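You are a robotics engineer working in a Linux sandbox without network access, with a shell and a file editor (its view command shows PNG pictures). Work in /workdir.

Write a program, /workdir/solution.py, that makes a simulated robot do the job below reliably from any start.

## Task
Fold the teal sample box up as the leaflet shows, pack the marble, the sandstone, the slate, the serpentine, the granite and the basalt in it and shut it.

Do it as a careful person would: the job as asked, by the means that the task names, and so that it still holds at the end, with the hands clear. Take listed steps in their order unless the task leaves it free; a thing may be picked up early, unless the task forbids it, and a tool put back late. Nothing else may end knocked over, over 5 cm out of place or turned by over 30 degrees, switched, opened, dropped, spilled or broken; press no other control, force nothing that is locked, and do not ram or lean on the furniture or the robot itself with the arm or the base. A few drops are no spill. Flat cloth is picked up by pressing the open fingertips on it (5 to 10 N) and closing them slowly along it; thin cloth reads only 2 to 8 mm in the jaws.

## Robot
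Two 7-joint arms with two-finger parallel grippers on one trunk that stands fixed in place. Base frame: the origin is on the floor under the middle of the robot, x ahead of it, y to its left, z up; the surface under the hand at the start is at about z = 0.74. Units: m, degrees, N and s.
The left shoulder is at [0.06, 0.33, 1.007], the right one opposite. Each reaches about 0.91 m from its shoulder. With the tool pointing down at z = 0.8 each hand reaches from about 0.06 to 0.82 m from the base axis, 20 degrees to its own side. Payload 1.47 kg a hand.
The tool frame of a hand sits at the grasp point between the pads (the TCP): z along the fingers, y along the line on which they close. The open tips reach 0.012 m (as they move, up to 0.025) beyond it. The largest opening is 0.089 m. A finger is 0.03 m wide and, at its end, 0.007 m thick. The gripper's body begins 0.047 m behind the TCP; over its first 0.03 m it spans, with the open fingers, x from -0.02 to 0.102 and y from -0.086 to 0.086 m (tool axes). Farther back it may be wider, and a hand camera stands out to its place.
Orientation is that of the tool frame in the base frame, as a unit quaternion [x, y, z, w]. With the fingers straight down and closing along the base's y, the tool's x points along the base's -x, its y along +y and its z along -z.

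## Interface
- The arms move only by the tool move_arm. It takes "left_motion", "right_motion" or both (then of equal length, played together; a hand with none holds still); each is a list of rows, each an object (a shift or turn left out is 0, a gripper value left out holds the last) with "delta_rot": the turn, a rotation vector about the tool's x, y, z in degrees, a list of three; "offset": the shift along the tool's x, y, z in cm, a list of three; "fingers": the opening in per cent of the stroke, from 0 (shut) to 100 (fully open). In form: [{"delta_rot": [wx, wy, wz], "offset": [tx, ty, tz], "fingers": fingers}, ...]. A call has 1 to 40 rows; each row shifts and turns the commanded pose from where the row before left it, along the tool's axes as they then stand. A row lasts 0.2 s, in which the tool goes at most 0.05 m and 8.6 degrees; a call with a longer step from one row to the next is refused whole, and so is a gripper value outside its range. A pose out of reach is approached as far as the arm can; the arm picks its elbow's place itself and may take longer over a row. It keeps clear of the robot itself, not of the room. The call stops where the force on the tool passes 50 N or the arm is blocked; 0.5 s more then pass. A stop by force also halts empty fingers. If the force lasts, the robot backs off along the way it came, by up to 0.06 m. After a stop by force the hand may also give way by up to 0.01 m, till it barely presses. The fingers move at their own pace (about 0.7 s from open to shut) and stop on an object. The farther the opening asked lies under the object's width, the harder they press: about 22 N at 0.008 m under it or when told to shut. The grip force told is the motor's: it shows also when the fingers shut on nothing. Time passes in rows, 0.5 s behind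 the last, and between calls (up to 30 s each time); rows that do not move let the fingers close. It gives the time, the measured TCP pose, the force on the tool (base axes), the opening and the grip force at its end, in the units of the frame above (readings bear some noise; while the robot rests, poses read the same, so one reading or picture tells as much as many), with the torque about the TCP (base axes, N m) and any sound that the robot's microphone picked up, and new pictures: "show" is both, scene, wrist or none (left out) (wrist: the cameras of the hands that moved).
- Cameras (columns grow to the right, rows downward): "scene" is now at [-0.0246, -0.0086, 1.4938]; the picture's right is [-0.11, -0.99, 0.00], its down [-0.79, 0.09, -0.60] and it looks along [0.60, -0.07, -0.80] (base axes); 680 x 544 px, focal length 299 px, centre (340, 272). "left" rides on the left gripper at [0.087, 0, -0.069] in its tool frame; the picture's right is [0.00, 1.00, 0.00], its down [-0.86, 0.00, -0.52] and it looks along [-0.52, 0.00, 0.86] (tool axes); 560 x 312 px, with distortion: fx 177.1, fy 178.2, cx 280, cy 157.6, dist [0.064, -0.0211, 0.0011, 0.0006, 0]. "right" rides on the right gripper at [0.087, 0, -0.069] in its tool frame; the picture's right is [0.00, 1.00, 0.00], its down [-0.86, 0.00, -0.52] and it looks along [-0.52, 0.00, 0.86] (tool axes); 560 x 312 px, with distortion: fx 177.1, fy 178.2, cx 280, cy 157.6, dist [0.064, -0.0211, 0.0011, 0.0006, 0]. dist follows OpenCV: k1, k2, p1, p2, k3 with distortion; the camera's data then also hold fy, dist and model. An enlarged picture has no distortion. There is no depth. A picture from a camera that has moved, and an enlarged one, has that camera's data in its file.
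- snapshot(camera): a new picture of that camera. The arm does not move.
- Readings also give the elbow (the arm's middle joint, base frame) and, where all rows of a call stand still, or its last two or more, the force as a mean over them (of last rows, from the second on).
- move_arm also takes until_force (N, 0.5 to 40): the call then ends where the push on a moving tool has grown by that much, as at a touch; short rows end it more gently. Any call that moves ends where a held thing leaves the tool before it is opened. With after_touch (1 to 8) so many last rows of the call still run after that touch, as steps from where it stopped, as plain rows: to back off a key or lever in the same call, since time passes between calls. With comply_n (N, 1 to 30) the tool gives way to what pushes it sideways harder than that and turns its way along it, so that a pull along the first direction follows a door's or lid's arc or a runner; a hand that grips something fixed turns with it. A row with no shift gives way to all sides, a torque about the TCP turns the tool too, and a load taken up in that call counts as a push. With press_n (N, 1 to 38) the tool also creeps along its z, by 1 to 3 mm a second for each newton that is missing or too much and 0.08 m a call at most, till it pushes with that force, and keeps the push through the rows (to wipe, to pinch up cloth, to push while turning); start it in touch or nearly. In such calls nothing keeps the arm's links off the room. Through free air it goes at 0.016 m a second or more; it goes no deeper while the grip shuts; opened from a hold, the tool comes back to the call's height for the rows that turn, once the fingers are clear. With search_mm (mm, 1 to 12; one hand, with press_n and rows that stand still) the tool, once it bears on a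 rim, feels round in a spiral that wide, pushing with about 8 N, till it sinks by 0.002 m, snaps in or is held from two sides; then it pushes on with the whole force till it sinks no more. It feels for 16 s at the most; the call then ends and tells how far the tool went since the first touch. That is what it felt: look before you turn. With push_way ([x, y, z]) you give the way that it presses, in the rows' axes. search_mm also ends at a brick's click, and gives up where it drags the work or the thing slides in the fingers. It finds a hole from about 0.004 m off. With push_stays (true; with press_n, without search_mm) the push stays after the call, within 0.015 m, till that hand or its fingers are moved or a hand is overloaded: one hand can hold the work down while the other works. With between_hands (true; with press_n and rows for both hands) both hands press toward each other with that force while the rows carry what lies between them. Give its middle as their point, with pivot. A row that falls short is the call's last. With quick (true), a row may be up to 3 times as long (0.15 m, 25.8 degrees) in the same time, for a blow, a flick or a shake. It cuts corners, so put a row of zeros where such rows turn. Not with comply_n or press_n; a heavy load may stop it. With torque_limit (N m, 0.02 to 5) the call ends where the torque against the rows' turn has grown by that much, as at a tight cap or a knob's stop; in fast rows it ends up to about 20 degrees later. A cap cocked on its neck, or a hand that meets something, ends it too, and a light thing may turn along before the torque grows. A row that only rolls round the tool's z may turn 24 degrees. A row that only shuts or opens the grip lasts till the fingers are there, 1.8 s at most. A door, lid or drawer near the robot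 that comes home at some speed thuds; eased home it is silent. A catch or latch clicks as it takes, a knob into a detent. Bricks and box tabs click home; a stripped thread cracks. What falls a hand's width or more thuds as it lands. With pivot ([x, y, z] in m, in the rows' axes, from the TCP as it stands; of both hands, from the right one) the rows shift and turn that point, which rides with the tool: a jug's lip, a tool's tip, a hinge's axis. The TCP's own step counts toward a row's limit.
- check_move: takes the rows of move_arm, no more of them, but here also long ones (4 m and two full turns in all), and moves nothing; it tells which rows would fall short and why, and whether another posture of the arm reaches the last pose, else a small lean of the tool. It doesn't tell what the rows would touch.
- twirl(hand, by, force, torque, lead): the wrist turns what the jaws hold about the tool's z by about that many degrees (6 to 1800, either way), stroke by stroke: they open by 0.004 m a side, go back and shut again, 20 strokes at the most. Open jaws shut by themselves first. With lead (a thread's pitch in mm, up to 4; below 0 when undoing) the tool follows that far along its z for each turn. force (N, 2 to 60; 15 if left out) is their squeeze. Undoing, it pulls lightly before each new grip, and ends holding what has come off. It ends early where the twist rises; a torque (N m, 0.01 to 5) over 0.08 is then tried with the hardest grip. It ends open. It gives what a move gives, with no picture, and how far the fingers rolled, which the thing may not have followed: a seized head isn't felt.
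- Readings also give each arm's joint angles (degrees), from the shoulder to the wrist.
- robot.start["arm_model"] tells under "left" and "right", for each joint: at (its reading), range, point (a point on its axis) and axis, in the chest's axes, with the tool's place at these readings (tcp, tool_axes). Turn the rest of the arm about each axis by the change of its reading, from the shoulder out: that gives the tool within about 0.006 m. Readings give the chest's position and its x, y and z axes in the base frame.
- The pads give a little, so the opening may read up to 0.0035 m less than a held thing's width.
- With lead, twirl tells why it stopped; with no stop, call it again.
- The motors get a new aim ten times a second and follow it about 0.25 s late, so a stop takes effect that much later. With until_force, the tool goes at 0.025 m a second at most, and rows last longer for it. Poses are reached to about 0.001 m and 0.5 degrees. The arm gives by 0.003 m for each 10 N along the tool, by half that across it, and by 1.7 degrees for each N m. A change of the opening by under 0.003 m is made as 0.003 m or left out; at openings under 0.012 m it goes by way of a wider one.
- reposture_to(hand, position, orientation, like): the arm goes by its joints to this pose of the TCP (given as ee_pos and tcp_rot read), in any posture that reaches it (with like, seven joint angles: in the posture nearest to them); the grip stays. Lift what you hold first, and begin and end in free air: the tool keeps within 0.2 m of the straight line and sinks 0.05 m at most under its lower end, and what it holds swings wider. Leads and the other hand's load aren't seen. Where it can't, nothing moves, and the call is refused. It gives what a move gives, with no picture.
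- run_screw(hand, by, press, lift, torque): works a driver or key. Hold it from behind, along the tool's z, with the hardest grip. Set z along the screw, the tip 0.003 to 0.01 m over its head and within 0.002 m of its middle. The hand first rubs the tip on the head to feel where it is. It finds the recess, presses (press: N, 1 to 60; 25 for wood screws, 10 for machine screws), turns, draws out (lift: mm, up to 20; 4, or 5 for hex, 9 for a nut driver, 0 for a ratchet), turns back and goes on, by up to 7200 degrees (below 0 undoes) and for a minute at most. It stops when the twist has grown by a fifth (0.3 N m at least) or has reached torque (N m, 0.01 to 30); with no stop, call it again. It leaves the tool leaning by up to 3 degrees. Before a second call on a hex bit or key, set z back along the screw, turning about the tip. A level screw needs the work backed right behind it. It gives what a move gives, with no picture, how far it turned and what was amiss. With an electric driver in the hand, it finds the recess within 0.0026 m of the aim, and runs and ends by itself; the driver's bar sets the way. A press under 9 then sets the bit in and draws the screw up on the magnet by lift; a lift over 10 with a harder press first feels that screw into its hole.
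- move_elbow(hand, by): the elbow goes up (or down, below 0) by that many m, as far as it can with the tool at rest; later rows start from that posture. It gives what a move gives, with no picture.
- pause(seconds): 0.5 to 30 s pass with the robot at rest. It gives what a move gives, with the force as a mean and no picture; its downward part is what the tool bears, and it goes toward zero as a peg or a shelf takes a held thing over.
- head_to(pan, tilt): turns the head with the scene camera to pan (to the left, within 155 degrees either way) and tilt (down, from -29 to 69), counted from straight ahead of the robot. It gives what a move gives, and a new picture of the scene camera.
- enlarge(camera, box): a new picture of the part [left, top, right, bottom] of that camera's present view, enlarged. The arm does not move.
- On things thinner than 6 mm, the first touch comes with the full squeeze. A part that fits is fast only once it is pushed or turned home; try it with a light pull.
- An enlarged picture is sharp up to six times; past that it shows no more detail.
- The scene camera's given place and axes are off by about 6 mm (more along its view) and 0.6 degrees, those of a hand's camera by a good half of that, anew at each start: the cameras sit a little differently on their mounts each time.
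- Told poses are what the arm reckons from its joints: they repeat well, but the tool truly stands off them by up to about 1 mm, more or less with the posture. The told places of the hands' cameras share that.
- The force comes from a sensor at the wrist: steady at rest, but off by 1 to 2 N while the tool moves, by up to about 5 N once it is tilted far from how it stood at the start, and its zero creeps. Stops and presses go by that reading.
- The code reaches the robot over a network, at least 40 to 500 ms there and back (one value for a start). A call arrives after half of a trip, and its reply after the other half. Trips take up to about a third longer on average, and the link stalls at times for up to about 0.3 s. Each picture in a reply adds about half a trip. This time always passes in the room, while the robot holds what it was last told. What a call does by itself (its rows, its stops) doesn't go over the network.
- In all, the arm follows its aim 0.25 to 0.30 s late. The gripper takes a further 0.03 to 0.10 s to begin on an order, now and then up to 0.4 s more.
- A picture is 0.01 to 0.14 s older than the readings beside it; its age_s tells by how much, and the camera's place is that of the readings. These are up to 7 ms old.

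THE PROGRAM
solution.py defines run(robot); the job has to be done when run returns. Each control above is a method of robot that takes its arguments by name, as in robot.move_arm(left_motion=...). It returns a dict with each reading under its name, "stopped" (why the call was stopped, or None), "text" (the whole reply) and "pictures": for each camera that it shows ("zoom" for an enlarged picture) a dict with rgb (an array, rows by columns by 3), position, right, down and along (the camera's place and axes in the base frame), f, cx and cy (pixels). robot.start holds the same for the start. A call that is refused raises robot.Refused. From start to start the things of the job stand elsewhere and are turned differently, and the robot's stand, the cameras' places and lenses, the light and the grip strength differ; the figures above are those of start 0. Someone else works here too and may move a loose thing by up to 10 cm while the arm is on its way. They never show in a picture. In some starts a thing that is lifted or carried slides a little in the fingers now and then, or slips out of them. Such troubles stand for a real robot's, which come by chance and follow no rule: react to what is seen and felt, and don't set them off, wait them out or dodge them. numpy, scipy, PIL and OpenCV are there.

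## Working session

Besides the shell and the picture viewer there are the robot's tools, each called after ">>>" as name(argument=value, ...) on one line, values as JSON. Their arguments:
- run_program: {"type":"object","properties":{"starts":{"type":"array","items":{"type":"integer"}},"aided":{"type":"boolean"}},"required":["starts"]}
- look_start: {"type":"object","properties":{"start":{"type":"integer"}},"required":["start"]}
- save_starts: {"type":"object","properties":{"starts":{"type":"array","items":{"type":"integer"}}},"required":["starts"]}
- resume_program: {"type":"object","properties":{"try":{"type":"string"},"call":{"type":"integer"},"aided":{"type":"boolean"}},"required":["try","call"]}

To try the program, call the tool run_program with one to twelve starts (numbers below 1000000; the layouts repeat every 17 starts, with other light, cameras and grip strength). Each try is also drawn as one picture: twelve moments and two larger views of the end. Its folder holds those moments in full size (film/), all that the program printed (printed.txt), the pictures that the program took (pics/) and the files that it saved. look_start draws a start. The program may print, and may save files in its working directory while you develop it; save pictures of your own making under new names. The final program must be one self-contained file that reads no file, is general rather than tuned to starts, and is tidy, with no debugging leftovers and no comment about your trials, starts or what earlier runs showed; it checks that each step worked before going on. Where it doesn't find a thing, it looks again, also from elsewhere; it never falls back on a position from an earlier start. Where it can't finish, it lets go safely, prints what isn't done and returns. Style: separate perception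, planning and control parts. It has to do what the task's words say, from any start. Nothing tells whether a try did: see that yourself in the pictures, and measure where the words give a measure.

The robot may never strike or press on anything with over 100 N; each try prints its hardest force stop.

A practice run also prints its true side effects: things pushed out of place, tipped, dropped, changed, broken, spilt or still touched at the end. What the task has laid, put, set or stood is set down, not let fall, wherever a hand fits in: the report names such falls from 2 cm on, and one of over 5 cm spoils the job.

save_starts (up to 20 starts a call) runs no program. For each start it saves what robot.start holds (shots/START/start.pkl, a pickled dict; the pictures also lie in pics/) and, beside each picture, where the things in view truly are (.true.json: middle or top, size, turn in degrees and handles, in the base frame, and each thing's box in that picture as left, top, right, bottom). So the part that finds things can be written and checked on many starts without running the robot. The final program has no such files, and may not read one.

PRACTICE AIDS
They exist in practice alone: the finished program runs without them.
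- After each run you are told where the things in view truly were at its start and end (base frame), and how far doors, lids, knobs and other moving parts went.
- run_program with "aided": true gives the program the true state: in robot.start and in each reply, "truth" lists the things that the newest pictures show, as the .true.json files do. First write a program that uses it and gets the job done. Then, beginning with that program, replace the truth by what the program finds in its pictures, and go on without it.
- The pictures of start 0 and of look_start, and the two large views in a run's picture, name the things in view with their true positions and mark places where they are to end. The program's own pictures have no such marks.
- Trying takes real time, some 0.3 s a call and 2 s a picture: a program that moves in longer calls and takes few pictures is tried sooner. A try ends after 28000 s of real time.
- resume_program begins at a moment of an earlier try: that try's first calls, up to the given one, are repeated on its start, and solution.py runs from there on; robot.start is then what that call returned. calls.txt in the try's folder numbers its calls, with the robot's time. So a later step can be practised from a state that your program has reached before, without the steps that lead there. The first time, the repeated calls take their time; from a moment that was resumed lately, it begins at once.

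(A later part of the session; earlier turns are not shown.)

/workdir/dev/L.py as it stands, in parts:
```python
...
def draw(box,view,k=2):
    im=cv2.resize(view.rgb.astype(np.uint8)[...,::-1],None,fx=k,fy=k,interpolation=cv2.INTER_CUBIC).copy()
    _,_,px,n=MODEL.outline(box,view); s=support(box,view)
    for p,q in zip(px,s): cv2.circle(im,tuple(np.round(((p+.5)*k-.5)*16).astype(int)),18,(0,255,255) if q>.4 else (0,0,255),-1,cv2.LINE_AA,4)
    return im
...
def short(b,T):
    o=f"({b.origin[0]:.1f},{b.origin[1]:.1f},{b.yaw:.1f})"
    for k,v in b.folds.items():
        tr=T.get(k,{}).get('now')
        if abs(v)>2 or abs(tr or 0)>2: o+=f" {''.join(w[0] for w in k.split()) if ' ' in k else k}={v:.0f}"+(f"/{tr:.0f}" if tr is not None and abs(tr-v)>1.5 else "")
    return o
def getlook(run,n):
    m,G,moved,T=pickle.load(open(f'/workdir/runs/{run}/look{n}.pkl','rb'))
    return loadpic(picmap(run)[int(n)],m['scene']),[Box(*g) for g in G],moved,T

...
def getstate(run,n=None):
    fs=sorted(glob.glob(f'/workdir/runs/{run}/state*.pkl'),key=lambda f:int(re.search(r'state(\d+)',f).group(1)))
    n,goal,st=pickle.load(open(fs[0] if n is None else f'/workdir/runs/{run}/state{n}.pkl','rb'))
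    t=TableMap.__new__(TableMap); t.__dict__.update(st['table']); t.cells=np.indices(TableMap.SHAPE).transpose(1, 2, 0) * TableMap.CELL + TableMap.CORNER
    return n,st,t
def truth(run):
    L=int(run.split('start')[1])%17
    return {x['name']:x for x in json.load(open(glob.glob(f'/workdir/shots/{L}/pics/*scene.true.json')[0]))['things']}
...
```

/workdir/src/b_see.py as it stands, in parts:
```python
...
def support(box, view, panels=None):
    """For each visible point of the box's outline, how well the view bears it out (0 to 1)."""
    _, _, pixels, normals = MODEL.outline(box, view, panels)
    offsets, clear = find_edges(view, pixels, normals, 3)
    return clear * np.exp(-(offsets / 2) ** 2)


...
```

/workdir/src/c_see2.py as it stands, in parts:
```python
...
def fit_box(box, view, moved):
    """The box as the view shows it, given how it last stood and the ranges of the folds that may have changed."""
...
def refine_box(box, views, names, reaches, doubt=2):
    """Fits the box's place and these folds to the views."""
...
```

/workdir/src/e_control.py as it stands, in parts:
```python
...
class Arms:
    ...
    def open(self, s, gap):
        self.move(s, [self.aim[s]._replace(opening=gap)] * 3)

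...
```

```bash
cd /workdir && cat src/c_see2.py; cat build.py dev/wrap.py dev/sub.py dev/L.py
```

```text
def hanging_on(name):
    """The panel and all that hang on it."""
    family = [name]
    for other, panel in PANELS.items():
        if panel.parent in family:
            family.append(other)
    return family


def search_fold(box, view, name, low, high):
    """The fold of one panel, within the range, that explains the view best."""
    family = hanging_on(name)
    radius = max(np.max((PANELS[other].outline - PANELS[name].hinge) @ PANELS[name].outward) for other in family)
    trials = [box.but(folds={name: fold}) for fold in np.arange(low, high + 1, min(3, np.degrees(4 / radius)))]
    hull = view.project(np.vstack([trial.corners(family) for trial in trials]))
    first, last = np.maximum(hull.min(0), 0), np.minimum(hull.max(0), view.size - 1)
    pitch = max(4, np.sqrt(abs(np.prod(last - first)) / 1500))
    pixels = np.mgrid[first[0]:last[0]:pitch, first[1]:last[1]:pitch].reshape(2, -1).T
    rays, teal = view.rays(pixels), sample(view.teal, pixels) - 0.5

    def score(trial):
        covered = MODEL.cast(trial.placements(), view.place, rays)[0] >= 0
        surprise = abs(trial.folds[name] - box.folds[name]) / 8
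        return teal[covered].sum() * pitch ** 2 / 40 + np.sum(support(trial, view) - 0.3) - surprise

    return max(trials, key=score)


def fit_box(box, view, moved):
    """The box as the view shows it, given how it last stood and the ranges of the folds that may have changed."""
    for shifts, turns in (((0,), (0,)), (np.arange(-30, 31, 5.0), np.arange(-10, 11, 2.0)),
                          (np.arange(-160, 161, 10.0), np.arange(-48, 49, 4.0))):
        found = search_box(box, view, shifts, turns) if len(shifts) > 1 else box
        found = refine_box(found, [view], [], (10, 6, 3))
        for name in PANELS:
            if name in moved:
                found = search_fold(found, view, name, *moved[name])
        found = refine_box(found, [view], list(PANELS)[1:], (8, 5, 3, 2))
        if np.mean(support(found, view)) > 0.7:
            return found
    return None


def refine_box(box, views, names, reaches, doubt=2):
    """Fits the box's place and these folds to the views."""
    def make(values):
        return box.but([*values[:2], box.origin[2]], values[2], dict(zip(names, values[3:])))

    start = [*box.origin[:2], box.yaw, *(box.folds[name] for name in names)]
    return adjust(make, start, [10, 10, 3] + [doubt] * len(names), views, reaches)[0]


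def stray_teal(box, before, now):
    """The area in mm² of teal that a view shows where neither the box nor the earlier, like view had any."""
    known = (before.teal > 0.3).astype(np.uint8)
    for name in PANELS:
        cv2.fillConvexPoly(known, cv2.convexHull(now.project(box.corners([name])).astype(np.int32)), 1)
    stray = (now.teal > 0.7) & (cv2.dilate(known, np.ones((9, 9), np.uint8)) == 0)
    stray = cv2.erode(stray.astype(np.uint8), np.ones((2, 2), np.uint8))
    return stray.sum() * (np.linalg.norm(box.origin - now.place) / now.focal[0]) ** 2


class TableMap:
    """A map of the table's top and of the leaflet on it, from a whole scene view of the flat blank."""

    CELL, CORNER, SHAPE = 4.0, np.array([100.0, -700.0]), (240, 350)

    def __init__(self, view, box):
        self.height = box.origin[2]
        self.cells = np.indices(self.SHAPE).transpose(1, 2, 0) * self.CELL + self.CORNER
        pixels = view.project(self.at_height(self.height))
        _, green, blue = cv2.split(sample(view.rgb, pixels))
        blank = self.hull(self.index(box.corners())[:, ::-1])
        around = cv2.dilate(blank, self.disc(100)) > blank
        yellow = (green - blue) / (green + 10)
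        wood = (yellow > 0.65 * np.percentile(yellow[around], 70)) & (green > 0.7 * np.median(green[around]))
        wood = cv2.morphologyEx((wood & view.shows(pixels)).astype(np.uint8), cv2.MORPH_OPEN, self.disc(16))
        parts = cv2.connectedComponents(wood)[1]
        top = self.hull(np.argwhere(np.isin(parts, parts[around & (wood > 0)]))[:, ::-1])
        near = (cv2.dilate(blank, self.disc(16)) == 0) & (cv2.dilate(top, self.disc(100)) > 0)
        teal = (sample(view.teal, pixels) > 0.2) & near
        drawings = cv2.morphologyEx(teal.astype(np.uint8), cv2.MORPH_OPEN, self.disc(12))
        self.leaflet = cv2.dilate(self.hull(np.argwhere(drawings)[:, ::-1]), np.ones((23, 23), np.uint8))
        self.room = cv2.distanceTransform(top & ~self.leaflet, cv2.DIST_L2, 5) * self.CELL

    def disc(self, radius):
        return cv2.getStructuringElement(cv2.MORPH_ELLIPSE, (2 * int(radius / self.CELL) + 1,) * 2)

    def hull(self, cells):
        mask = np.zeros(self.SHAPE, np.uint8)
        return cv2.fillConvexPoly(mask, cv2.convexHull(cells.astype(np.int32)), 1) if len(cells) else mask

    def at_height(self, height):
        return np.dstack([self.cells, np.full(self.SHAPE, height)])

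    def index(self, points):
        return np.clip(np.round((points[..., :2] - self.CORNER) / self.CELL), 0, np.array(self.SHAPE) - 1).astype(int)

    def margin(self, points):
        """How far each point lies from the table's edges and from the leaflet."""
        index = self.index(np.asarray(points))
        return self.room[index[..., 0], index[..., 1]]

    def leaflet_points(self):
        """Points round the leaflet, whose stand leans back."""
        rim = self.cells[self.leaflet > cv2.erode(self.leaflet, self.disc(4))][::4]
        return np.array([(x + 0.4 * w, y, self.height + w) for x, y in rim for w in range(0, 281, 20)]).reshape(-1, 3)


def stone_probes(size, step):
    """For each edge of a block's top, foot and label, pairs of points a step inside and outside it."""
    length, width, height = size
    rectangles = [(length, width, 0, height), (length, width, 0, 0), (*LABEL_SIZE, LABEL_OFFSET, height)]
    probes = []
    for long, short, offset, level in rectangles:
        for normal in np.array([(1, 0), (0, 1), (-1, 0), (0, -1)]):
            run = np.linspace(-0.42, 0.42, 7)[:, None] * normal[::-1]
            line = (normal / 2 + run) * (long, short) + (0, offset)
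            probes.append([np.column_stack([line + side * step * normal, np.full(7, level)]) for side in (-1, 1)])
    return np.array(probes)


def search_stone(view, stone, shifts, turns, step):
    """The place and turn, out of those given, at which a block's edges show best, with how well (0 to 1)."""
    scale = view.focal[0] / np.linalg.norm(stone.origin - view.place)
    image = cv2.GaussianBlur(np.log(view.rgb + 25), (0, 0), max(0.5, 0.5 * step * scale))
    probes = stone_probes(stone.size, step)
    origins = stone.origin + np.array([(x, y, 0) for x in shifts for y in shifts])
    centres = view.project(origins) - view.project(stone.origin)
    best = (-1, stone)
    for yaw in stone.yaw + turns:
        trial = stone.but(stone.origin, yaw)
        eye = trial.local(view.place)
        facing = np.array([eye[0], eye[1], -eye[0], -eye[1]]) - np.tile(stone.size[:2] / 2, 2) > 0.12 * eye[2]
        colours = sample(image, centres[:, None, None, None] + view.project(trial.origin + probes @ trial.axes.T)).mean(3)
        steps = colours[:, :, 0] - colours[:, :, 1]
        contrast = np.where(np.arange(12) < 8, np.linalg.norm(steps, axis=-1), np.maximum(steps[..., 2] * 1.5, 0))
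        weights = np.r_[np.ones(4), facing, np.array([0.3, 0.5, 0.3, 0.8]) * (stone.size[2] == STONE_SIZE[2])]
        scores = contrast / (contrast + 0.25) @ weights / weights.sum()
        if scores.max() > best[0]:
            best = (scores.max(), trial.but(origins[scores.argmax()], yaw))
    return best


def lettering(name):
    """A likeness of the name as it is printed on a label, a cell for each mm."""
    sheet = cv2.putText(np.zeros((120, 900), np.uint8), name.upper(), (10, 100), cv2.FONT_HERSHEY_SIMPLEX, 3, 255, 10)
    left, top, width, height = cv2.boundingRect(sheet)
    ink = cv2.resize(sheet[top:top + height, left:left + width], (min(440, 74 * len(name)), min(83, 550 // len(name))))
    rim = (np.array([120, 490]) - ink.shape) // 2
    label = cv2.GaussianBlur(np.pad(ink.astype(np.float32), np.column_stack([rim, rim])), (0, 0), 7)
    return -cv2.resize(label, (49, 12), interpolation=cv2.INTER_AREA)


LETTERINGS = [lettering(name) for name in STONES]


def search_label(view, stone, shift, twist):
    """The place and turn, within a shift and a twist, at which a stone's name shows best, with how well (up to 1)."""
    grey = cv2.GaussianBlur(view.rgb[..., 1], (0, 0), 0.6 * view.focal[0] / np.linalg.norm(stone.origin - view.place))
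    rows, columns = np.mgrid[-5.5 - shift:6 + shift, -24 - shift:24.5 + shift]
    top = np.dstack([-columns, rows + LABEL_OFFSET, np.full(rows.shape, stone.size[2])])
    best = (-1, stone)
    for yaw in stone.yaw + np.arange(-twist, twist + 1, 4):
        trial = stone.but(stone.origin, yaw)
        patch = sample(grey, view.project(trial.origin + top @ trial.axes.T))
        for letters in LETTERINGS:
            _, score, _, (column, row) = cv2.minMaxLoc(cv2.matchTemplate(patch, letters, cv2.TM_CCOEFF_NORMED))
            if score > best[0]:
                best = (score, trial.but(trial.point(shift - column, row - shift, 0), yaw))
    return best


def fit_stone(view, guess, shift, twist):
    """The stone within a shift and a twist of the guess, by its label or else by its edges, and how well it shows."""
    legible, stone = search_label(view, guess, shift, twist)
    if legible < 0.68:
        legible, stone = search_label(view, guess, 2 * shift, twist)
    if legible < 0.66:
        _, stone = search_stone(view, guess, np.arange(-shift, shift + 1, 3.0), np.arange(-twist, twist + 1, 8.0), 2.5)
        _, stone = search_stone(view, stone, np.arange(-3, 3.1, 1), np.arange(-6, 6.1, 2), 1.6)
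    score, stone = search_stone(view, stone, np.arange(-1.33, 1.4, 0.33), np.arange(-2.8, 2.9, 0.7), 1.3)
    return stone, score + max(0, legible - 0.6)


def stone_colours(view, stone):
    """The logarithms of the colours of the stone's top and of its label's paper."""
    def patch(middle, half):
        grid = np.mgrid[-1:1:15j, -1:1:7j].reshape(2, -1).T * half + (0, middle)
        top = np.column_stack([grid, np.full(len(grid), stone.size[2])])
        return sample(view.rgb, view.project(stone.origin + top @ stone.axes.T))

    return np.log(patch(-9, (22, 7)).mean(0) + 5), np.log(np.percentile(patch(LABEL_OFFSET, (21, 5)), 80, axis=0) + 5)


def spot_stones(view, table, box):
    """The sightings of blocks on the table around the box."""
    top = table.at_height(table.height + STONE_SIZE[2])
    pixels = view.project(top)
    grey = np.log(view.rgb[..., 1] + 25)
    busy = np.hypot(cv2.Sobel(grey, -1, 1, 0), cv2.Sobel(grey, -1, 0, 1))
    hidden = np.zeros(grey.shape, np.uint8)
    for name in PANELS:
        cv2.fillConvexPoly(hidden, cv2.convexHull(view.project(box.corners([name])).astype(np.int32)), 1)
    busy = np.clip(busy - 0.3, 0, 1) * (cv2.dilate(hidden, np.ones((11, 11), np.uint8)) == 0)
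    busy = sample(cv2.GaussianBlur(busy, (0, 0), 2), pixels) * (table.room > 0) * view.shows(pixels)
    busy = cv2.GaussianBlur(busy, (0, 0), 11 / table.CELL)
    peaks = (busy == cv2.dilate(busy, table.disc(28))) & (busy > 0.04) & view.shows(pixels, 25) & (table.room > 10)
    found = []
    for place in top[peaks][np.argsort(-busy[peaks])][:9]:
        stone, score = fit_stone(view, Stone([*place[:2], table.height], 0), 20, 180)
        if score > 0.45:
            found.append(Sighting(stone, score, *stone_colours(view, stone)))
    return found


def name_stones(sightings, white, names):
    """Tells by their colours which of the sightings are these stones."""
    distinct = []
    for sighting in sorted(sightings, key=lambda one: -one.score):
        if all(np.linalg.norm(sighting.stone.origin - other.stone.origin) > 30 for other in distinct):
            distinct.append(sighting)
    costs = np.array([[np.linalg.norm(one.colour - white - STONE_COLOURS[name]) + 2 * max(0, 0.55 - one.score)
                       for one in distinct] for name in names]).reshape(len(names), -1)
    return {names[row]: distinct[column].stone for row, column in zip(*linear_sum_assignment(np.minimum(costs, 0.5)))
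            if costs[row, column] < 0.35}


class Eyes:
    """Takes pictures and keeps what has been learnt about the cameras."""

    def __init__(self, robot):
        self.robot = robot
        self.mounts = {name: np.zeros(6) for name in ("scene", *HAND.values())}
        self.scene = self.window = self.last_look = self.white = None

    def snapshot(self, camera):
        view = View(self.robot.snapshot(camera=camera)["pictures"][camera], camera, self.mounts[camera])
        if camera == "scene":
            self.scene = view
        return view

    def enlarge(self, window):
        return View(self.robot.enlarge(camera="scene", box=window)["pictures"]["zoom"], "scene", self.mounts["scene"])

    def window_on(self, points, least=0.25):
        """A part of the scene picture that holds these points and has at least that share of its width."""
        pixels, size = self.scene.project(np.atleast_2d(points)), self.scene.size
        span = size * np.clip(np.max((np.ptp(pixels, axis=0) + 16) / size), least, 1)
        corner = np.clip((pixels.min(0) + pixels.max(0) - span) / 2, 0, size - span)
        return [int(value) for value in (*corner, *(corner + span))]

    def look_at(self, guesses, moved):
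        """The box after a step that may have changed these folds, or None. The likelier guess comes first."""
        for least in (0.25, 0.4):
            self.window = self.window_on(np.vstack([guess.corners() for guess in guesses]), least)
            self.last_look = self.enlarge(self.window)
            for guess in guesses:
                found = fit_box(guess, self.last_look, moved)
                if found:
                    return found
        return None

    def box_has_moved(self, box):
        return stray_teal(box, self.last_look, self.enlarge(self.window)) > 300

    def find_blank(self):
        """The flat blank, looked for with the head as it stands and then turned."""
        for head in (None, (0, 55), (25, 50), (-25, 50)):
            if head:
                self.robot.head_to(pan=head[0], tilt=head[1])
            guess = search_box(Box((530, 0, TABLE_Z), 0), self.snapshot("scene"), np.arange(-270, 271, 10.0),
                               np.arange(-60, 61, 4.0))
            self.window = self.window_on(guess.corners() + (guess.corners() - guess.origin) * (0.1, 0.1, 0))
            self.last_look = self.enlarge(self.window)
            found, _ = calibrate(guess, [self.last_look], 3)
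            if np.mean(support(found, self.last_look)) > 0.7:
                return found
        raise Trouble("the flat box is not to be seen")

    def find_stones(self, names, table, box):
        """Those of the stones that can be seen on the table."""
        sightings, found = [], {}
        for x, y in ((560, 300), (560, -290), (760, -200), (760, 250), (400, 400), (400, -400), (400, 0), (700, -500),
                     (650, 500)):
            sightings += spot_stones(self.enlarge(self.window_on([x, y, table.height], 0.28)), table, box)
            if sightings:
                best = sorted(sightings, key=lambda one: -one.score)[:3]
                white = np.median([one.paper for one in best], axis=0) if self.white is None else self.white
                found = name_stones(sightings, white, names)
                if len(found) == len(names):
                    self.white = white
                    break
        return found

    def check_stone(self, s, guess):
        """The stone near the guess as a hand's camera sees it, or None."""
        stone, score = fit_stone(self.snapshot(HAND[s]), guess, 6, 8)
        return stone if score > 0.45 else None

"""build.py final | dev [run state-number] [stop=goal]"""
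import sys,glob,pickle,zlib,base64
s="".join(open(f).read() for f in sorted(glob.glob('/workdir/src/*.py')))
if sys.argv[1]=='dev':
    w=open('/workdir/dev/wrap.py').read(); a=[x for x in sys.argv[2:] if not x.startswith('stop=')]
    for x in sys.argv[2:]:
        if x.startswith('stop='): w=w.replace("STOP_AFTER = None","STOP_AFTER = %r"%x[5:])
    if a:
        n,goal,st=pickle.load(open(f'/workdir/runs/{a[0]}/state{a[1]}.pkl','rb')); print(n,goal)
        w=w.replace("RESUME = None","RESUME = (%r,%r)"%(goal,base64.b64encode(zlib.compress(pickle.dumps(st))).decode()))
    s+=w
open('/workdir/solution.py','w').write(s); compile(s,'solution.py','exec')


# ---------------------------------------------------------------- dev wrapper
import pickle, base64, zlib, time, traceback
np.set_printoptions(precision=1, suppress=True, linewidth=220)
RESUME = None
STOP_AFTER = None
LOG = open("log.txt", "w", buffering=1)
def log(*a): print(*a, file=LOG)
class Spy:
    def __init__(s, r): s.r = r; s.n = 0; s.start = r.start; s.Refused = r.Refused; s.truth = {}; s.job = None
    def __getattr__(s, name):
        def f(**kw):
            out = getattr(s.r, name)(**kw); s.n += 1
            if out.get("truth"):
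                t = out["truth"]; t = t.get("things", t) if isinstance(t, dict) else t
                s.truth = {x["name"].replace("teal sample box ", "").replace("lid wing", "wing").replace("lid flap", "tuck flap"): x for x in t}
            if "left_ee_pos" in out and s.job.box is not None and name != "reposture_to":
                b = s.job.box; line = f"[{s.n}] {name[:4]} {traceback.extract_stack()[-1].name if 0 else [f.name for f in traceback.extract_stack() if f.name not in ('f','call','move','move_together','play','pinch','descend','press','<lambda>','ach')][-1]}"
                for h in ("left", "right"):
                    if h + "_motion" in kw:
                        R = Rotation.from_quat(out[h + "_tcp_rot"]).as_matrix(); g = out[h + "_finger_gap"] * 1000
                        line += f" | {h[0]}{len(kw[h+'_motion'])} {b.local(np.array(out[h+'_ee_pos'])*1000+R[:,2]*tip_depth(g))} F{np.array(out[h+'_contact_force'])@b.axes} g{g:.1f}"
                if out["stopped"]: line += " STOP " + out["stopped"][:110]
                for l in out["text"].splitlines():
                    if "out of reach" in l or "heard" in l: line += " ## " + l[:200]
                log(line)
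            return out
        return f
def compare(job, spy):
    b, T = job.box, spy.truth; o = f"[{spy.n}] LOOK ({b.origin[0]:.1f},{b.origin[1]:.1f},{b.origin[2]:.1f},{b.yaw:.1f}) sup{np.mean(support(b, job.eyes.last_look)):.2f}"
    t = T.get("teal sample box")
    if t: o += f" err{b.origin[:2]-np.array(t['centre'][:2])*1000} {wrap(b.yaw-t['yaw']-90,180):.1f} tilt{t['tilt']}"
    for k, v in b.folds.items():
        tr = T.get(k, {}).get("now")
        if abs(v) > 2 or abs(tr or 0) > 2:
            o += f" {''.join(w[0] for w in k.split()) if ' ' in k else k}={v:.0f}" + (f"/{tr:.0f}" if tr is not None and abs(tr - v) > 1.5 else "")
    return o
class Stop(Exception): pass
def run(robot):
    spy = Spy(robot); job = spy.job = Job(spy); look, achieve, check, find = job.look, job.achieve, job.eyes.check_stone, job.eyes.find_stones
    skipping = [RESUME is not None]; t0 = time.time()
    def look2(guesses, moved):
        try: look(guesses, moved)
        finally: pickle.dump((job.eyes.mounts, [(g.origin, g.yaw, g.folds) for g in guesses], moved, spy.truth), open(f"look{spy.n}.pkl", "wb"))
        log(compare(job, spy))
    def err(name, st):
        t = spy.truth.get(name); return f"{name[:4]}" + (f"{st.origin[:2]-np.array(t['centre'][:2])*1000}{wrap(st.yaw-t['yaw'],180):.0f}" if t else f"{st.origin[:2]}")
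    def check2(s, guess, *a):
        st = check(s, guess, *a); name = job.goal.split()[2]
        log(f"[{spy.n}] CHECK", st and err(name, st), st and job.box.local(st.origin)); return st
    def find2(*a):
        f = find(*a); log(f"[{spy.n}] STONES", " ".join(err(n, s) for n, s in f.items())); return f
    def ach(goal, *a, **k):
        if skipping[0] and goal != RESUME[0]: return
        skipping[0] = False
        log(f"[{spy.n}] == {goal} ({time.time()-t0:.0f}s)")
        e = job.eyes
        pickle.dump((spy.n, goal, dict(box=(job.box.origin, job.box.yaw, job.box.folds), table=job.table.__dict__ | {"cells": None}, loose={n: (s.origin, s.yaw, s.size) for n, s in job.loose.items()},
                    packed=job.packed, locked=job.locked, mounts=e.mounts, white=e.white)), open(f"state{spy.n}.pkl", "wb"))
        achieve(goal, *a, **k)
        if goal == STOP_AFTER: raise Stop
    job.look, job.achieve, job.eyes.check_stone, job.eyes.find_stones = look2, ach, check2, find2
    if RESUME:
        def survey():
            st = pickle.loads(zlib.decompress(base64.b64decode(RESUME[1])))
            job.box = Box(*st["box"]); job.table = TableMap.__new__(TableMap); job.table.__dict__.update(st["table"])
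            job.table.cells = np.indices(TableMap.SHAPE).transpose(1, 2, 0) * TableMap.CELL + TableMap.CORNER
            job.loose = {n: Stone(*s) for n, s in st["loose"].items()}; job.packed, job.locked = st["packed"], st["locked"]
            job.eyes.mounts, job.eyes.white = st["mounts"], st["white"]; job.eyes.snapshot("scene")
            for s in HAND: job.arms.reposture(s)
            job.look([job.box], {})
        job.survey = survey
    try: job.do(); print("DONE", compare(job, spy))
    except Trouble as trouble: job.give_up(trouble)
    except Stop: print("stopped", compare(job, spy))
A,B,C,D,E_,F=['/workdir/src/'+n for n in ('a_geometry.py','b_see.py','c_see2.py','d_plan.py','e_control.py','f_job.py')]
def sub(p,a,b,n=1):
    s=open(p).read(); assert s.count(a)>=1,(p,a); assert n==0 or s.count(a)==1,('many',a); open(p,'w').write(s.replace(a,b))
def cut(p,start,end,new):
    s=open(p).read(); assert s.count(start)==1,start; a=s.index(start); b=s.index(end,a+1) if end else len(s); open(p,'w').write(s[:a]+new+s[b:])
import pickle,time,sys,json,glob,os
for f in ('a_geometry','b_see','c_see2','d_plan'): exec(open(f'/workdir/src/{f}.py').read())
np.set_printoptions(precision=2,suppress=True,linewidth=200)
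def loadpic(f,mount=np.zeros(6),cam='scene'):
    P=json.load(open(f.replace('.png','.json'))); P['rgb']=cv2.imread(f)[...,::-1].copy(); return View(P,cam,mount)
def draw(box,view,k=2):
    im=cv2.resize(view.rgb.astype(np.uint8)[...,::-1],None,fx=k,fy=k,interpolation=cv2.INTER_CUBIC).copy()
    _,_,px,n=MODEL.outline(box,view); s=support(box,view)
    for p,q in zip(px,s): cv2.circle(im,tuple(np.round(((p+.5)*k-.5)*16).astype(int)),18,(0,255,255) if q>.4 else (0,0,255),-1,cv2.LINE_AA,4)
    return im
def picmap(run):
    calls=[l.split() for l in open(f'/workdir/runs/{run}/calls.txt')]
    z=[int(c[0]) for c in calls if len(c)>3 and c[3]=='enlarge']; P=sorted(glob.glob(f'/workdir/runs/{run}/pics/*_zoom.png'),key=lambda f:int(os.path.basename(f).split('_')[0]))
    return dict(zip(z[::-1],P[::-1]))
def short(b,T):
    o=f"({b.origin[0]:.1f},{b.origin[1]:.1f},{b.yaw:.1f})"
    for k,v in b.folds.items():
        tr=T.get(k,{}).get('now')
        if abs(v)>2 or abs(tr or 0)>2: o+=f" {''.join(w[0] for w in k.split()) if ' ' in k else k}={v:.0f}"+(f"/{tr:.0f}" if tr is not None and abs(tr-v)>1.5 else "")
    return o
def getlook(run,n):
    m,G,moved,T=pickle.load(open(f'/workdir/runs/{run}/look{n}.pkl','rb'))
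    return loadpic(picmap(run)[int(n)],m['scene']),[Box(*g) for g in G],moved,T

import re
def getstate(run,n=None):
    fs=sorted(glob.glob(f'/workdir/runs/{run}/state*.pkl'),key=lambda f:int(re.search(r'state(\d+)',f).group(1)))
    n,goal,st=pickle.load(open(fs[0] if n is None else f'/workdir/runs/{run}/state{n}.pkl','rb'))
    t=TableMap.__new__(TableMap); t.__dict__.update(st['table']); t.cells=np.indices(TableMap.SHAPE).transpose(1, 2, 0) * TableMap.CELL + TableMap.CORNER
    return n,st,t
def truth(run):
    L=int(run.split('start')[1])%17
    return {x['name']:x for x in json.load(open(glob.glob(f'/workdir/shots/{L}/pics/*scene.true.json')[0]))['things']}
def stoneviews(run):
    n,st,t=getstate(run); pm=picmap(run)
    return st,t,[loadpic(pm[k],st['mounts']['scene']) for k in sorted(pm) if 25<k<=n+0]
def rect(view,stone,k=3,m=6):
    g=np.mgrid[-20-m:20+m:1/k,-27.5-m:27.5+m:1/k]; P=np.dstack([g[1],-g[0],np.full(g[0].shape,20.)])
    return sample(view.rgb,view.project(stone.origin+P@stone.axes.T))
RUNS=[r for r in sorted(os.path.basename(d) for d in glob.glob('/workdir/runs/05[456]_*')) if glob.glob(f'/workdir/runs/{r}/state*')]
```

```bash
cd /workdir && ls runs | tail -30; cat dev/lg.sh; cat dev/sum.py; sed -n 1,60p runs/058_start33/log.txt | cut -c1-220
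```

```text
055_start1
055_start12
055_start4
055_start6
056_start10
056_start11
056_start13
056_start14
056_start15
056_start16
056_start17
056_start2
056_start3
056_start5
056_start7
056_start9
057_start10
058_start19
058_start20
058_start23
058_start24
058_start27
058_start28
058_start29
058_start30
058_start32
058_start33
059_start24
059_start29
059_start33
#!/bin/bash
# lg.sh run [from [to]] : digest, or the full log between two call numbers
f=/workdir/runs/$1/log.txt
if [ -z "$2" ]; then grep "LOOK\|==\|STONES\|CHECK\|##\|STOP" $f | grep -v "as was asked\|setting the .* aside\|held thing left" | sed -e 's/ tilt0//' -e 's/ | .* ##/ ##/' | cut -c1-190
else awk -v a=$2 -v b=${3:-9999} '{n=substr($1,2)+0; if(n>=a&&n<=b)print}' $f | grep -v " park \|paus" | sed 's/ move / /' | cut -c1-200; fi
"""sum.py runprefix : one digest per run"""
import sys,glob,re
for d in sorted(glob.glob(f'/workdir/runs/{sys.argv[1]}*')):
    L=open(d+'/log.txt').read().splitlines(); goal=None; out=[]; n=0; sup=[1]; big=[]
    def flush():
        if goal and n>1 or (goal and n and ('aside' in goal)): out.append(f'{goal}x{n}')
    for l in L:
        if ' == ' in l: flush(); goal=l.split(']')[0][1:]+':'+re.sub(r' \(.*|the |folding |setting ','',l.split(' == ')[1]); n=0
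        elif ' LOOK ' in l: n+=1; sup.append(float(re.search(r'sup([\d.]+)',l).group(1)))
        elif 'STOP' in l and 'as was asked' not in l and 'held thing' not in l or '##' in l and 'click' not in l: out.append(l.split(' | ')[0]+' '+re.split('STOP|##',l)[1][:40])
        for f in re.findall(r'F\[([^\]]*)\]',l):
            f=sum(float(x)**2 for x in f.replace('-',' -').split())**.5
            if f>30: big.append(l.split(' | ')[0].replace(' move','')+f':{f:.0f}')
    flush()
    print(d.split('/')[-1],'minsup',min(sup),'|','; '.join(out[:12]),'|',*big[:8])
[27] LOOK (441.4,-9.5,740.3,0.3) sup0.98
[29] STONES marb[394. 270.] sand[ 711.7 -221. ] slat[ 625.3 -343. ] serp[660.3 199.1] gran[509.4 233.1] basa[ 518.8 -364.2]
[29] == folding the right side (27s)
[30] move approach | l13 [ 1.3 44.3 60.5] F[ 0.2 -0.1  0. ] g0.0 | r13 [  -0.7 -183.    59.9] F[0.3 0.1 0.2] g0.0
[32] move fold_side | l11 [ 1.4 46.1  9.3] F[ 0.1 -0.1 -0.1] g0.0 | r11 [  -0.3 -183.5    9.4] F[ 0.   0.2 -0.2] g0.0
[33] move bear | l8 [ 2.4 45.1  4.1] F[-7.1  6.  23.4] g0.0
[34] move fold_side | l7 [ 2.4 45.1  4.2] F[-1.9  0.6 22.5] g0.0
[35] move fold_side | r2 [  -0.9 -183.3    4.4] F[-0.3  0.1 -0.3] g0.0
[36] move fold_side | r5 [  -0.7 -183.3   -0.5] F[ 0.4 -0.  -0.1] g0.0 STOP stopped in row 5 (right hand): the force on the tool changed by as much as was asked; the commanded pose now l
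[37] move lift_edge | r2 [   0.3 -180.7   -0.7] F[ 0.3 -0.8  1.4] g0.0
[38] move bear | r7 [  -0.1 -177.8   -0.5] F[ -0.5 -11.    2.3] g0.0
[39] move lift_edge | r16 [   0.2 -150.4   28.4] F[ 0.1 -0.1 -0.4] g0.0
[40] move lift_edge | r8 [   0.4 -190.    28.5] F[ 0.1  0.3 -0.2] g0.0
[41] move fold_side | r25 [  -0.4 -127.6   36.7] F[ 0.2  0.3 -0.2] g0.0
[42] move fold_side | r13 [  0.1 -90.   19.5] F[ 0.1 -0.  -0.1] g0.0
[43] paus wait
[44] move fold_side | r11 [  -0.7 -154.6   41.6] F[ 0.2  0.2 -0.1] g0.0
[45] move rise | l3 [-1.3 49.3 86.8] F[ 0.2 -0.1 -0.5] g0.0
[46] move park | l1 [-0.2 49.4 99.9] F[ 0.2 -0.2 -0.2] g0.0
[47] move park | r2 [  -0.7 -154.1   99.2] F[-0.  -0.1 -0.6] g0.0
[48] move park | l12 [-78.4 479.1 233.6] F[ 0.3 -0.2 -0.2] g0.0
[50] move park | r12 [ -83.3 -459.3  234.9] F[ 0.2  0.3 -0.3] g0.0
[52] LOOK (442.4,-9.1,740.3,0.2) sup0.94 rs=16 rfe=-6 rbe=-7
[54] STONES marb[394. 270.] sand[ 711.7 -221. ] slat[ 625.3 -343. ] serp[660.3 199.1] gran[509.4 233.1] basa[ 518.8 -364.2]
[55] move approach | l13 [ 0.2 43.5 60.2] F[ 0.1 -0.5  0. ] g0.0 | r13 [   0.7 -182.2   60.7] F[ 0.   0.1 -0.1] g0.0
[57] move fold_side | l11 [ 0.9 44.9  9.1] F[-0.  -0.1  0.1] g0.0 | r11 [   0.3 -183.1    9.3] F[ 0.3  0.2 -0.1] g0.0
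[58] move bear | l8 [ 2.  44.1  4.2] F[-6.6  3.6 20.7] g0.0
[59] move fold_side | l7 [ 2.1 44.1  4.3] F[-1.7  0.8 20.8] g0.0
[60] move fold_side | r2 [  -0.7 -182.8    5.1] F[ 0.1  0.1 -0.1] g0.0
[61] move fold_side | r5 [  -0.3 -183.    -0.5] F[ 0.   0.3 -0.1] g0.0 STOP stopped in row 5 (right hand): the force on the tool changed by as much as was asked; the commanded pose now l
[62] move fold_side | r21 [   0.6 -128.2   37.5] F[ 0.3  0.4 -0.1] g0.0
[63] move fold_side | r13 [  0.3 -90.6  17.1] F[ 0.1  0.2 -0.1] g0.0
[64] paus wait
[65] move fold_side | r11 [   0.4 -155.9   42.4] F[-0.1  0.1 -0.2] g0.0
[66] move rise | l3 [-1.3 46.9 87.6] F[ 0.1 -0.   0.1] g0.0
[67] move park | l1 [-1.7 47.1 99.7] F[-0.1 -0.3 -0.1] g0.0
[68] move park | r2 [   0.1 -155.5  100. ] F[-0.3  0.  -0.4] g0.0
[69] move park | l12 [-81.6 480.3 235.2] F[-0.5  0.  -0.3] g0.0
[71] move park | r12 [ -83.8 -460.6  234.3] F[ 0.5  0.2 -0.3] g0.0
[73] LOOK (443.2,-9.5,740.3,0.1) sup0.94 rs=16 rfe=-6 rbe=-7
[75] STONES marb[394. 270.] sand[ 711.7 -221. ] slat[ 625.3 -343. ] serp[660.3 199.1] gran[509.4 233.1] basa[ 518.8 -364.2]
[76] move approach | l13 [-0.6 44.3 60.7] F[0.  0.2 0.1] g0.0 | r13 [  -0.2 -182.6   60.1] F[-0.  -0.3  0.3] g0.0
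[78] move fold_side | l11 [ 0.1 45.8  9.8] F[0.  0.1 0. ] g0.0 | r11 [   0.  -183.1    9.1] F[ 0.1  0.2 -0.2] g0.0
[79] move bear | l8 [ 1.  45.1  4.2] F[-7.3  4.6 21.3] g0.0
[80] move fold_side | l7 [ 0.9 45.1  4.3] F[-2.3  0.6 21. ] g0.0
[81] move fold_side | r2 [  -0.5 -182.8    5.2] F[0. 0. 0.] g0.0
[82] move fold_side | r5 [  -0.3 -183.    -0.4] F[ 0.5 -0.1 -0.2] g0.0 STOP stopped in row 5 (right hand): the force on the tool changed by as much as was asked; the commanded pose now l
[83] move fold_side | r21 [   0.5 -128.8   37.8] F[ 0.4  0.3 -0.1] g0.0
[84] move fold_side | r13 [  0.2 -89.4  16. ] F[ 0.2  0.2 -0.2] g0.0
[85] paus wait
[86] move fold_side | r11 [   0.2 -155.3   41.9] F[ 0.3 -0.  -0.2] g0.0
[87] move rise | l3 [-2.8 48.3 86.9] F[-0.2  0.4 -0.4] g0.0
[88] move park | l1 [ -1.8  47.6 101.4] F[0. 0. 0.] g0.0
[89] move park | r2 [  -0.5 -155.7   99.6] F[-0.3  0.2 -0.4] g0.0
[90] move park | l12 [-80.2 477.9 235.9] F[-0.3  0.  -0.4] g0.0
[92] move park | r12 [ -83.8 -460.8  234.6] F[0.4 0.5 0.4] g0.0
[94] LOOK (444.3,-10.0,740.3,0.1) sup0.94 rs=16 rfe=-6 rbe=-7
[96] STONES marb[394. 270.] sand[ 711.7 -221. ] slat[ 625.3 -343. ] serp[660.3 199.1] gran[509.4 233.1] basa[ 518.8 -364.2]
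[97] move approach | l13 [ 0.5 45.9 59.9] F[-0.1 -0.1 -0.4] g0.0 | r13 [  -0.4 -182.6   60.2] F[ 0.2 -0.2  0.1] g0.0
[99] move fold_side | l11 [ 0.3 45.9 10.1] F[-0.2  0.  -0.1] g0.0 | r11 [   0.1 -183.6   10.1] F[ 0.4  0.1 -0.1] g0.0
```

```bash
cd /workdir && cat > /tmp/a.py <<'E'
exec(open('/workdir/dev/L.py').read())
v,G,moved,T=getlook('058_start33',52)
print(moved)
b=fit_box(G[0],v,moved); print(short(b,T), np.mean(support(b,v)))
f=refine_box(G[1],[v],[],(5,3,2)); print(short(f,T), np.mean(support(f,v)))
cv2.imwrite('/workdir/v/m.png',np.hstack([draw(b,v,1),draw(f,v,1)]))
E
python3 /tmp/a.py; grep -h "lift_edge" runs/058*/log.txt runs/056*/log.txt | grep " r16\| l16" | cut -c1-100 | head -80; tail -30 runs/058_start33/printed.txt
```

```text
{'right side': (-30, 109), 'right front ear': (-35, 5), 'right back ear': (-35, 5)}
(442.4,-9.1,0.2) rs=16 rfe=-6 rbe=-7 0.94223340940946
(442.5,-9.2,0.2) 0.9822794144730191
[39] move lift_edge | r16 [   0.2 -168.3   27.4] F[ -1.2 -10.    2.2] g0.0
[64] move lift_edge | l16 [ -0.3 168.6  26.4] F[-0.4  9.4  1.6] g0.0
[39] move lift_edge | r16 [   0.3 -169.1   28.2] F[-1.2 -9.7  1.8] g0.0
[64] move lift_edge | l16 [ -9.  169.8  26.3] F[-0.6 10.   1.5] g0.0
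[39] move lift_edge | r16 [   0.6 -167.7   26.2] F[-0.1 -9.8  1.6] g0.0
[64] move lift_edge | l16 [ -0.3 170.1  28.4] F[-1.7  9.1  2.3] g0.0
[39] move lift_edge | r16 [ -30.3 -152.3   28.3] F[ 0.3 -0.3  0.2] g0.0
[64] move lift_edge | l16 [ -0.5 158.1  27.9] F[ 0.  -0.2 -0.1] g0.0
[89] move lift_edge | l16 [ -0.1 166.6  26.1] F[-1.3  8.5  2.1] g0.0
[39] move lift_edge | r16 [   0.6 -168.5   27.8] F[ -1.  -10.1   2.8] g0.0
[64] move lift_edge | l16 [ -0.2 168.8  26.4] F[-0.7 10.   1.8] g0.0
[39] move lift_edge | r16 [  -0.2 -168.9   26.1] F[ 0.4 -9.2  1.1] g0.0
[64] move lift_edge | l16 [-20.9 170.3  29.5] F[-2.   9.9  2. ] g0.0
[39] move lift_edge | r16 [   0.3 -153.    28.3] F[ 0.4  0.1 -0.1] g0.0
[64] move lift_edge | r16 [   1.6 -167.9   26. ] F[ -0.5 -11.8   2.5] g0.0
[89] move lift_edge | l16 [ -0.3 169.3  30.7] F[-1.   9.5  2.3] g0.0
[40] move lift_edge | r16 [  -0.  -169.1   26.4] F[ -1.3 -10.7   2.3] g0.0
[66] move lift_edge | l16 [  0.1 168.4  27.6] F[-0.   9.7  1.4] g0.0
[39] move lift_edge | r16 [   0.6 -169.1   26. ] F[ 0.1 -9.2  1.2] g0.0
[64] move lift_edge | l16 [  0.2 169.4  28.4] F[-0.4  9.6  1.9] g0.0
[39] move lift_edge | r16 [   0.2 -150.4   28.4] F[ 0.1 -0.1 -0.4] g0.0
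[37] move lift_edge | r16 [   1.  -169.4   27.3] F[ -1.9 -10.4   2.5] g0.0
[62] move lift_edge | l16 [  0.5 169.7  27.3] F[-0.7 10.4  2.1] g0.0
[37] move lift_edge | r16 [  -0.4 -167.4   27.2] F[ 0.1 -9.4  1.5] g0.0
[83] move lift_edge | l16 [-30.  169.1  30. ] F[-1.   9.1  1.9] g0.0
[37] move lift_edge | r16 [   0.3 -168.4   28. ] F[ -1.6 -10.2   1.9] g0.0
[62] move lift_edge | l16 [ -0.1 170.8  27.5] F[-0.4  9.5  1.9] g0.0
[37] move lift_edge | r16 [   0.5 -170.1   27.7] F[-0.6 -9.7  1.4] g0.0
[62] move lift_edge | l16 [  0.7 170.2  25.7] F[-0.5 10.   1.7] g0.0
[37] move lift_edge | r16 [   0.4 -159.8   31.2] F[ 0.  -0.1  0. ] g0.0
[62] move lift_edge | r16 [   0.1 -165.4   29.8] F[-1.4 -9.9  3.2] g0.0
[87] move lift_edge | l16 [  0.1 149.   30.6] F[-0.   0.1  0. ] g0.0
[37] move lift_edge | r16 [  -0.1 -163.9   28.9] F[ 0.5  0.3 -0.2] g0.0
[62] move lift_edge | l16 [  0.3 164.   28.8] F[ 0.3 -0.   0.3] g0.0
[37] move lift_edge | r16 [   1.  -169.4   26.8] F[ -1.1 -10.    2.1] g0.0
[62] move lift_edge | l16 [  1.3 169.6  24.2] F[ 0.1 10.   1.3] g0.0
[44] move lift_edge | r16 [   0.1 -168.7   28.9] F[ -1.6 -10.3   2.1] g0.0
[76] move lift_edge | l16 [ -0.5 169.8  27.5] F[-0.4 10.4  1.5] g0.0
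[37] move lift_edge | r16 [   0.4 -159.9   27.4] F[ 0.2 -0.2  0.3] g0.0
[62] move lift_edge | l16 [-39.7 159.9  26.9] F[0.  0.5 0. ] g0.0
[37] move lift_edge | r16 [ -30.7 -169.6   27.4] F[-0.9 -8.8  1.6] g0.0
[62] move lift_edge | l16 [ -0.8 166.8  25.5] F[-0.9  9.5  1.8] g0.0
[37] move lift_edge | r16 [   0.2 -169.1   25.9] F[-0.1 -9.9  1.6] g0.0
[62] move lift_edge | l16 [ -0.1 169.4  27.5] F[-1.9 10.   2.1] g0.0
Not done: folding the right side (4 tries failed). Not packed: marble, sandstone, slate, serpentine, granite, basalt. The box is not shut.
```

View /workdir/v/m.png

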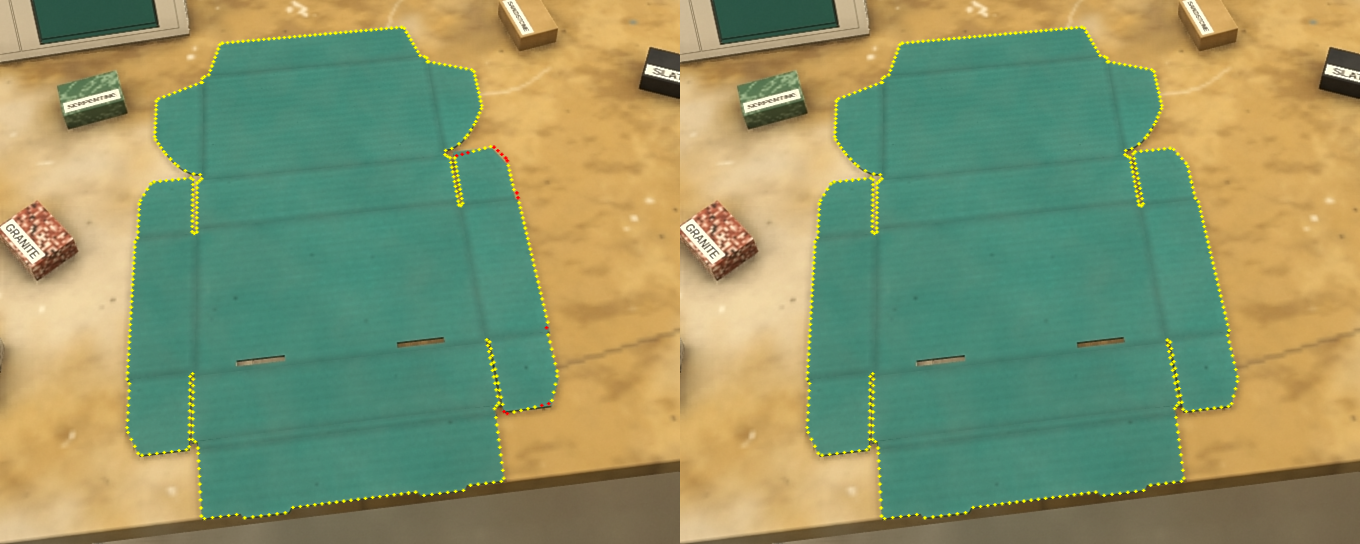

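```bash
cd /workdir && cat dev/moves.py; cat > /tmp/a.py <<'E'
exec(open('/workdir/dev/L.py').read())
for d in sorted(glob.glob('/workdir/runs/05[4568]_*')):
    r=os.path.basename(d)
    if not glob.glob(d+'/state*'): continue
    n,st,t=getstate(r); T=truth(r)
    o=[f"box {np.linalg.norm(st['box'][0][:2]-np.array(T['teal sample box']['centre'][:2])*1000):.0f}"]
    for k,s in st['loose'].items(): o.append(f"{k[:3]} {np.linalg.norm(s[0][:2]-np.array(T[k]['centre'][:2])*1000):.0f}")
    print(r,*o)
E
python3 /tmp/a.py
```

```text
import sys,glob,pickle,numpy as np,re
for d in sorted(glob.glob(f'/workdir/runs/{sys.argv[1]}*')):
    S=[pickle.load(open(f,'rb')) for f in sorted(glob.glob(d+'/state*.pkl'),key=lambda f:int(re.search(r'state(\d+)',f).group(1)))]
    o=[]
    for (n0,g0,a),(n1,g1,b) in zip(S,S[1:]):
        for k in b['loose']:
            if k in a['loose'] and np.linalg.norm(a['loose'][k][0]-b['loose'][k][0])>6: o.append(f"{n0}:{g0[-14:]}:{k}{np.round(b['loose'][k][0]-a['loose'][k][0])[:2]}")
        m=np.linalg.norm(a['box'][0]-b['box'][0])
        if m>10 and 'reach' not in g0 and 'straight' not in g0: o.append(f"{n0}:{g0[-14:]}:box{m:.0f}")
    print(d[14:],*o)
054_start8 box 1 mar 1 san 2 sla 2 ser 2 gra 2 bas 2
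055_start1 box 1 mar 0 san 1 sla 2 ser 0 gra 1 bas 2
055_start12 box 1 mar 2 san 0 sla 0 ser 2 gra 2 bas 1
055_start4 box 0 mar 1 san 0 sla 1 ser 1 gra 1 bas 1
055_start6 box 1 mar 1 san 1 sla 0 ser 1 gra 1 bas 1
056_start10 box 0 mar 2 san 2 sla 1 ser 2 gra 1 bas 1
056_start11 box 0 mar 1 san 1 sla 1 ser 1 gra 0 bas 1
056_start13 box 1 mar 1 san 1 sla 1 ser 1 gra 1 bas 1
056_start14 box 1 mar 2 san 2 sla 2 ser 1 gra 1 bas 2
056_start15 box 0 mar 2 san 0 sla 1 ser 0 gra 1 bas 1
056_start16 box 1 mar 2 san 2 sla 1 ser 2 gra 2 bas 1
056_start17 box 1 mar 1 san 1 sla 0 ser 2 gra 1 bas 1
056_start2 box 1 san 0 sla 1 ser 1 gra 1 bas 1
056_start5 box 0 mar 0 san 0 sla 1 ser 1 gra 0 bas 1
056_start7 box 1 mar 1 san 1 sla 2 ser 0 gra 1 bas 0
056_start9 box 0 mar 1 san 1 sla 0 ser 0 gra 2 bas 1
058_start19 box 1 mar 2 san 2 sla 2 ser 1 gra 1 bas 2
058_start20 box 1 mar 0 san 1 sla 1 ser 1 gra 1 bas 1
058_start23 box 2 mar 3 san 3 sla 2 ser 3 gra 2 bas 2
058_start24 box 1 mar 1 san 1 sla 2 ser 1 gra 1 bas 1
058_start27 box 0 mar 1 san 1 sla 2 ser 1 gra 2 bas 2
058_start28 box 1 mar 2 san 1 sla 1 ser 2 gra 2 bas 1
058_start29 box 1 mar 3 san 1 sla 1 ser 2 gra 2 bas 1
058_start30 box 1 mar 1 san 1 sla 0 ser 2 gra 2 bas 1
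058_start32 box 1 mar 1 san 1 sla 1 ser 1 gra 2 bas 1
058_start33 box 1 mar 1 san 1 sla 1 ser 1 gra 2 bas 0
```

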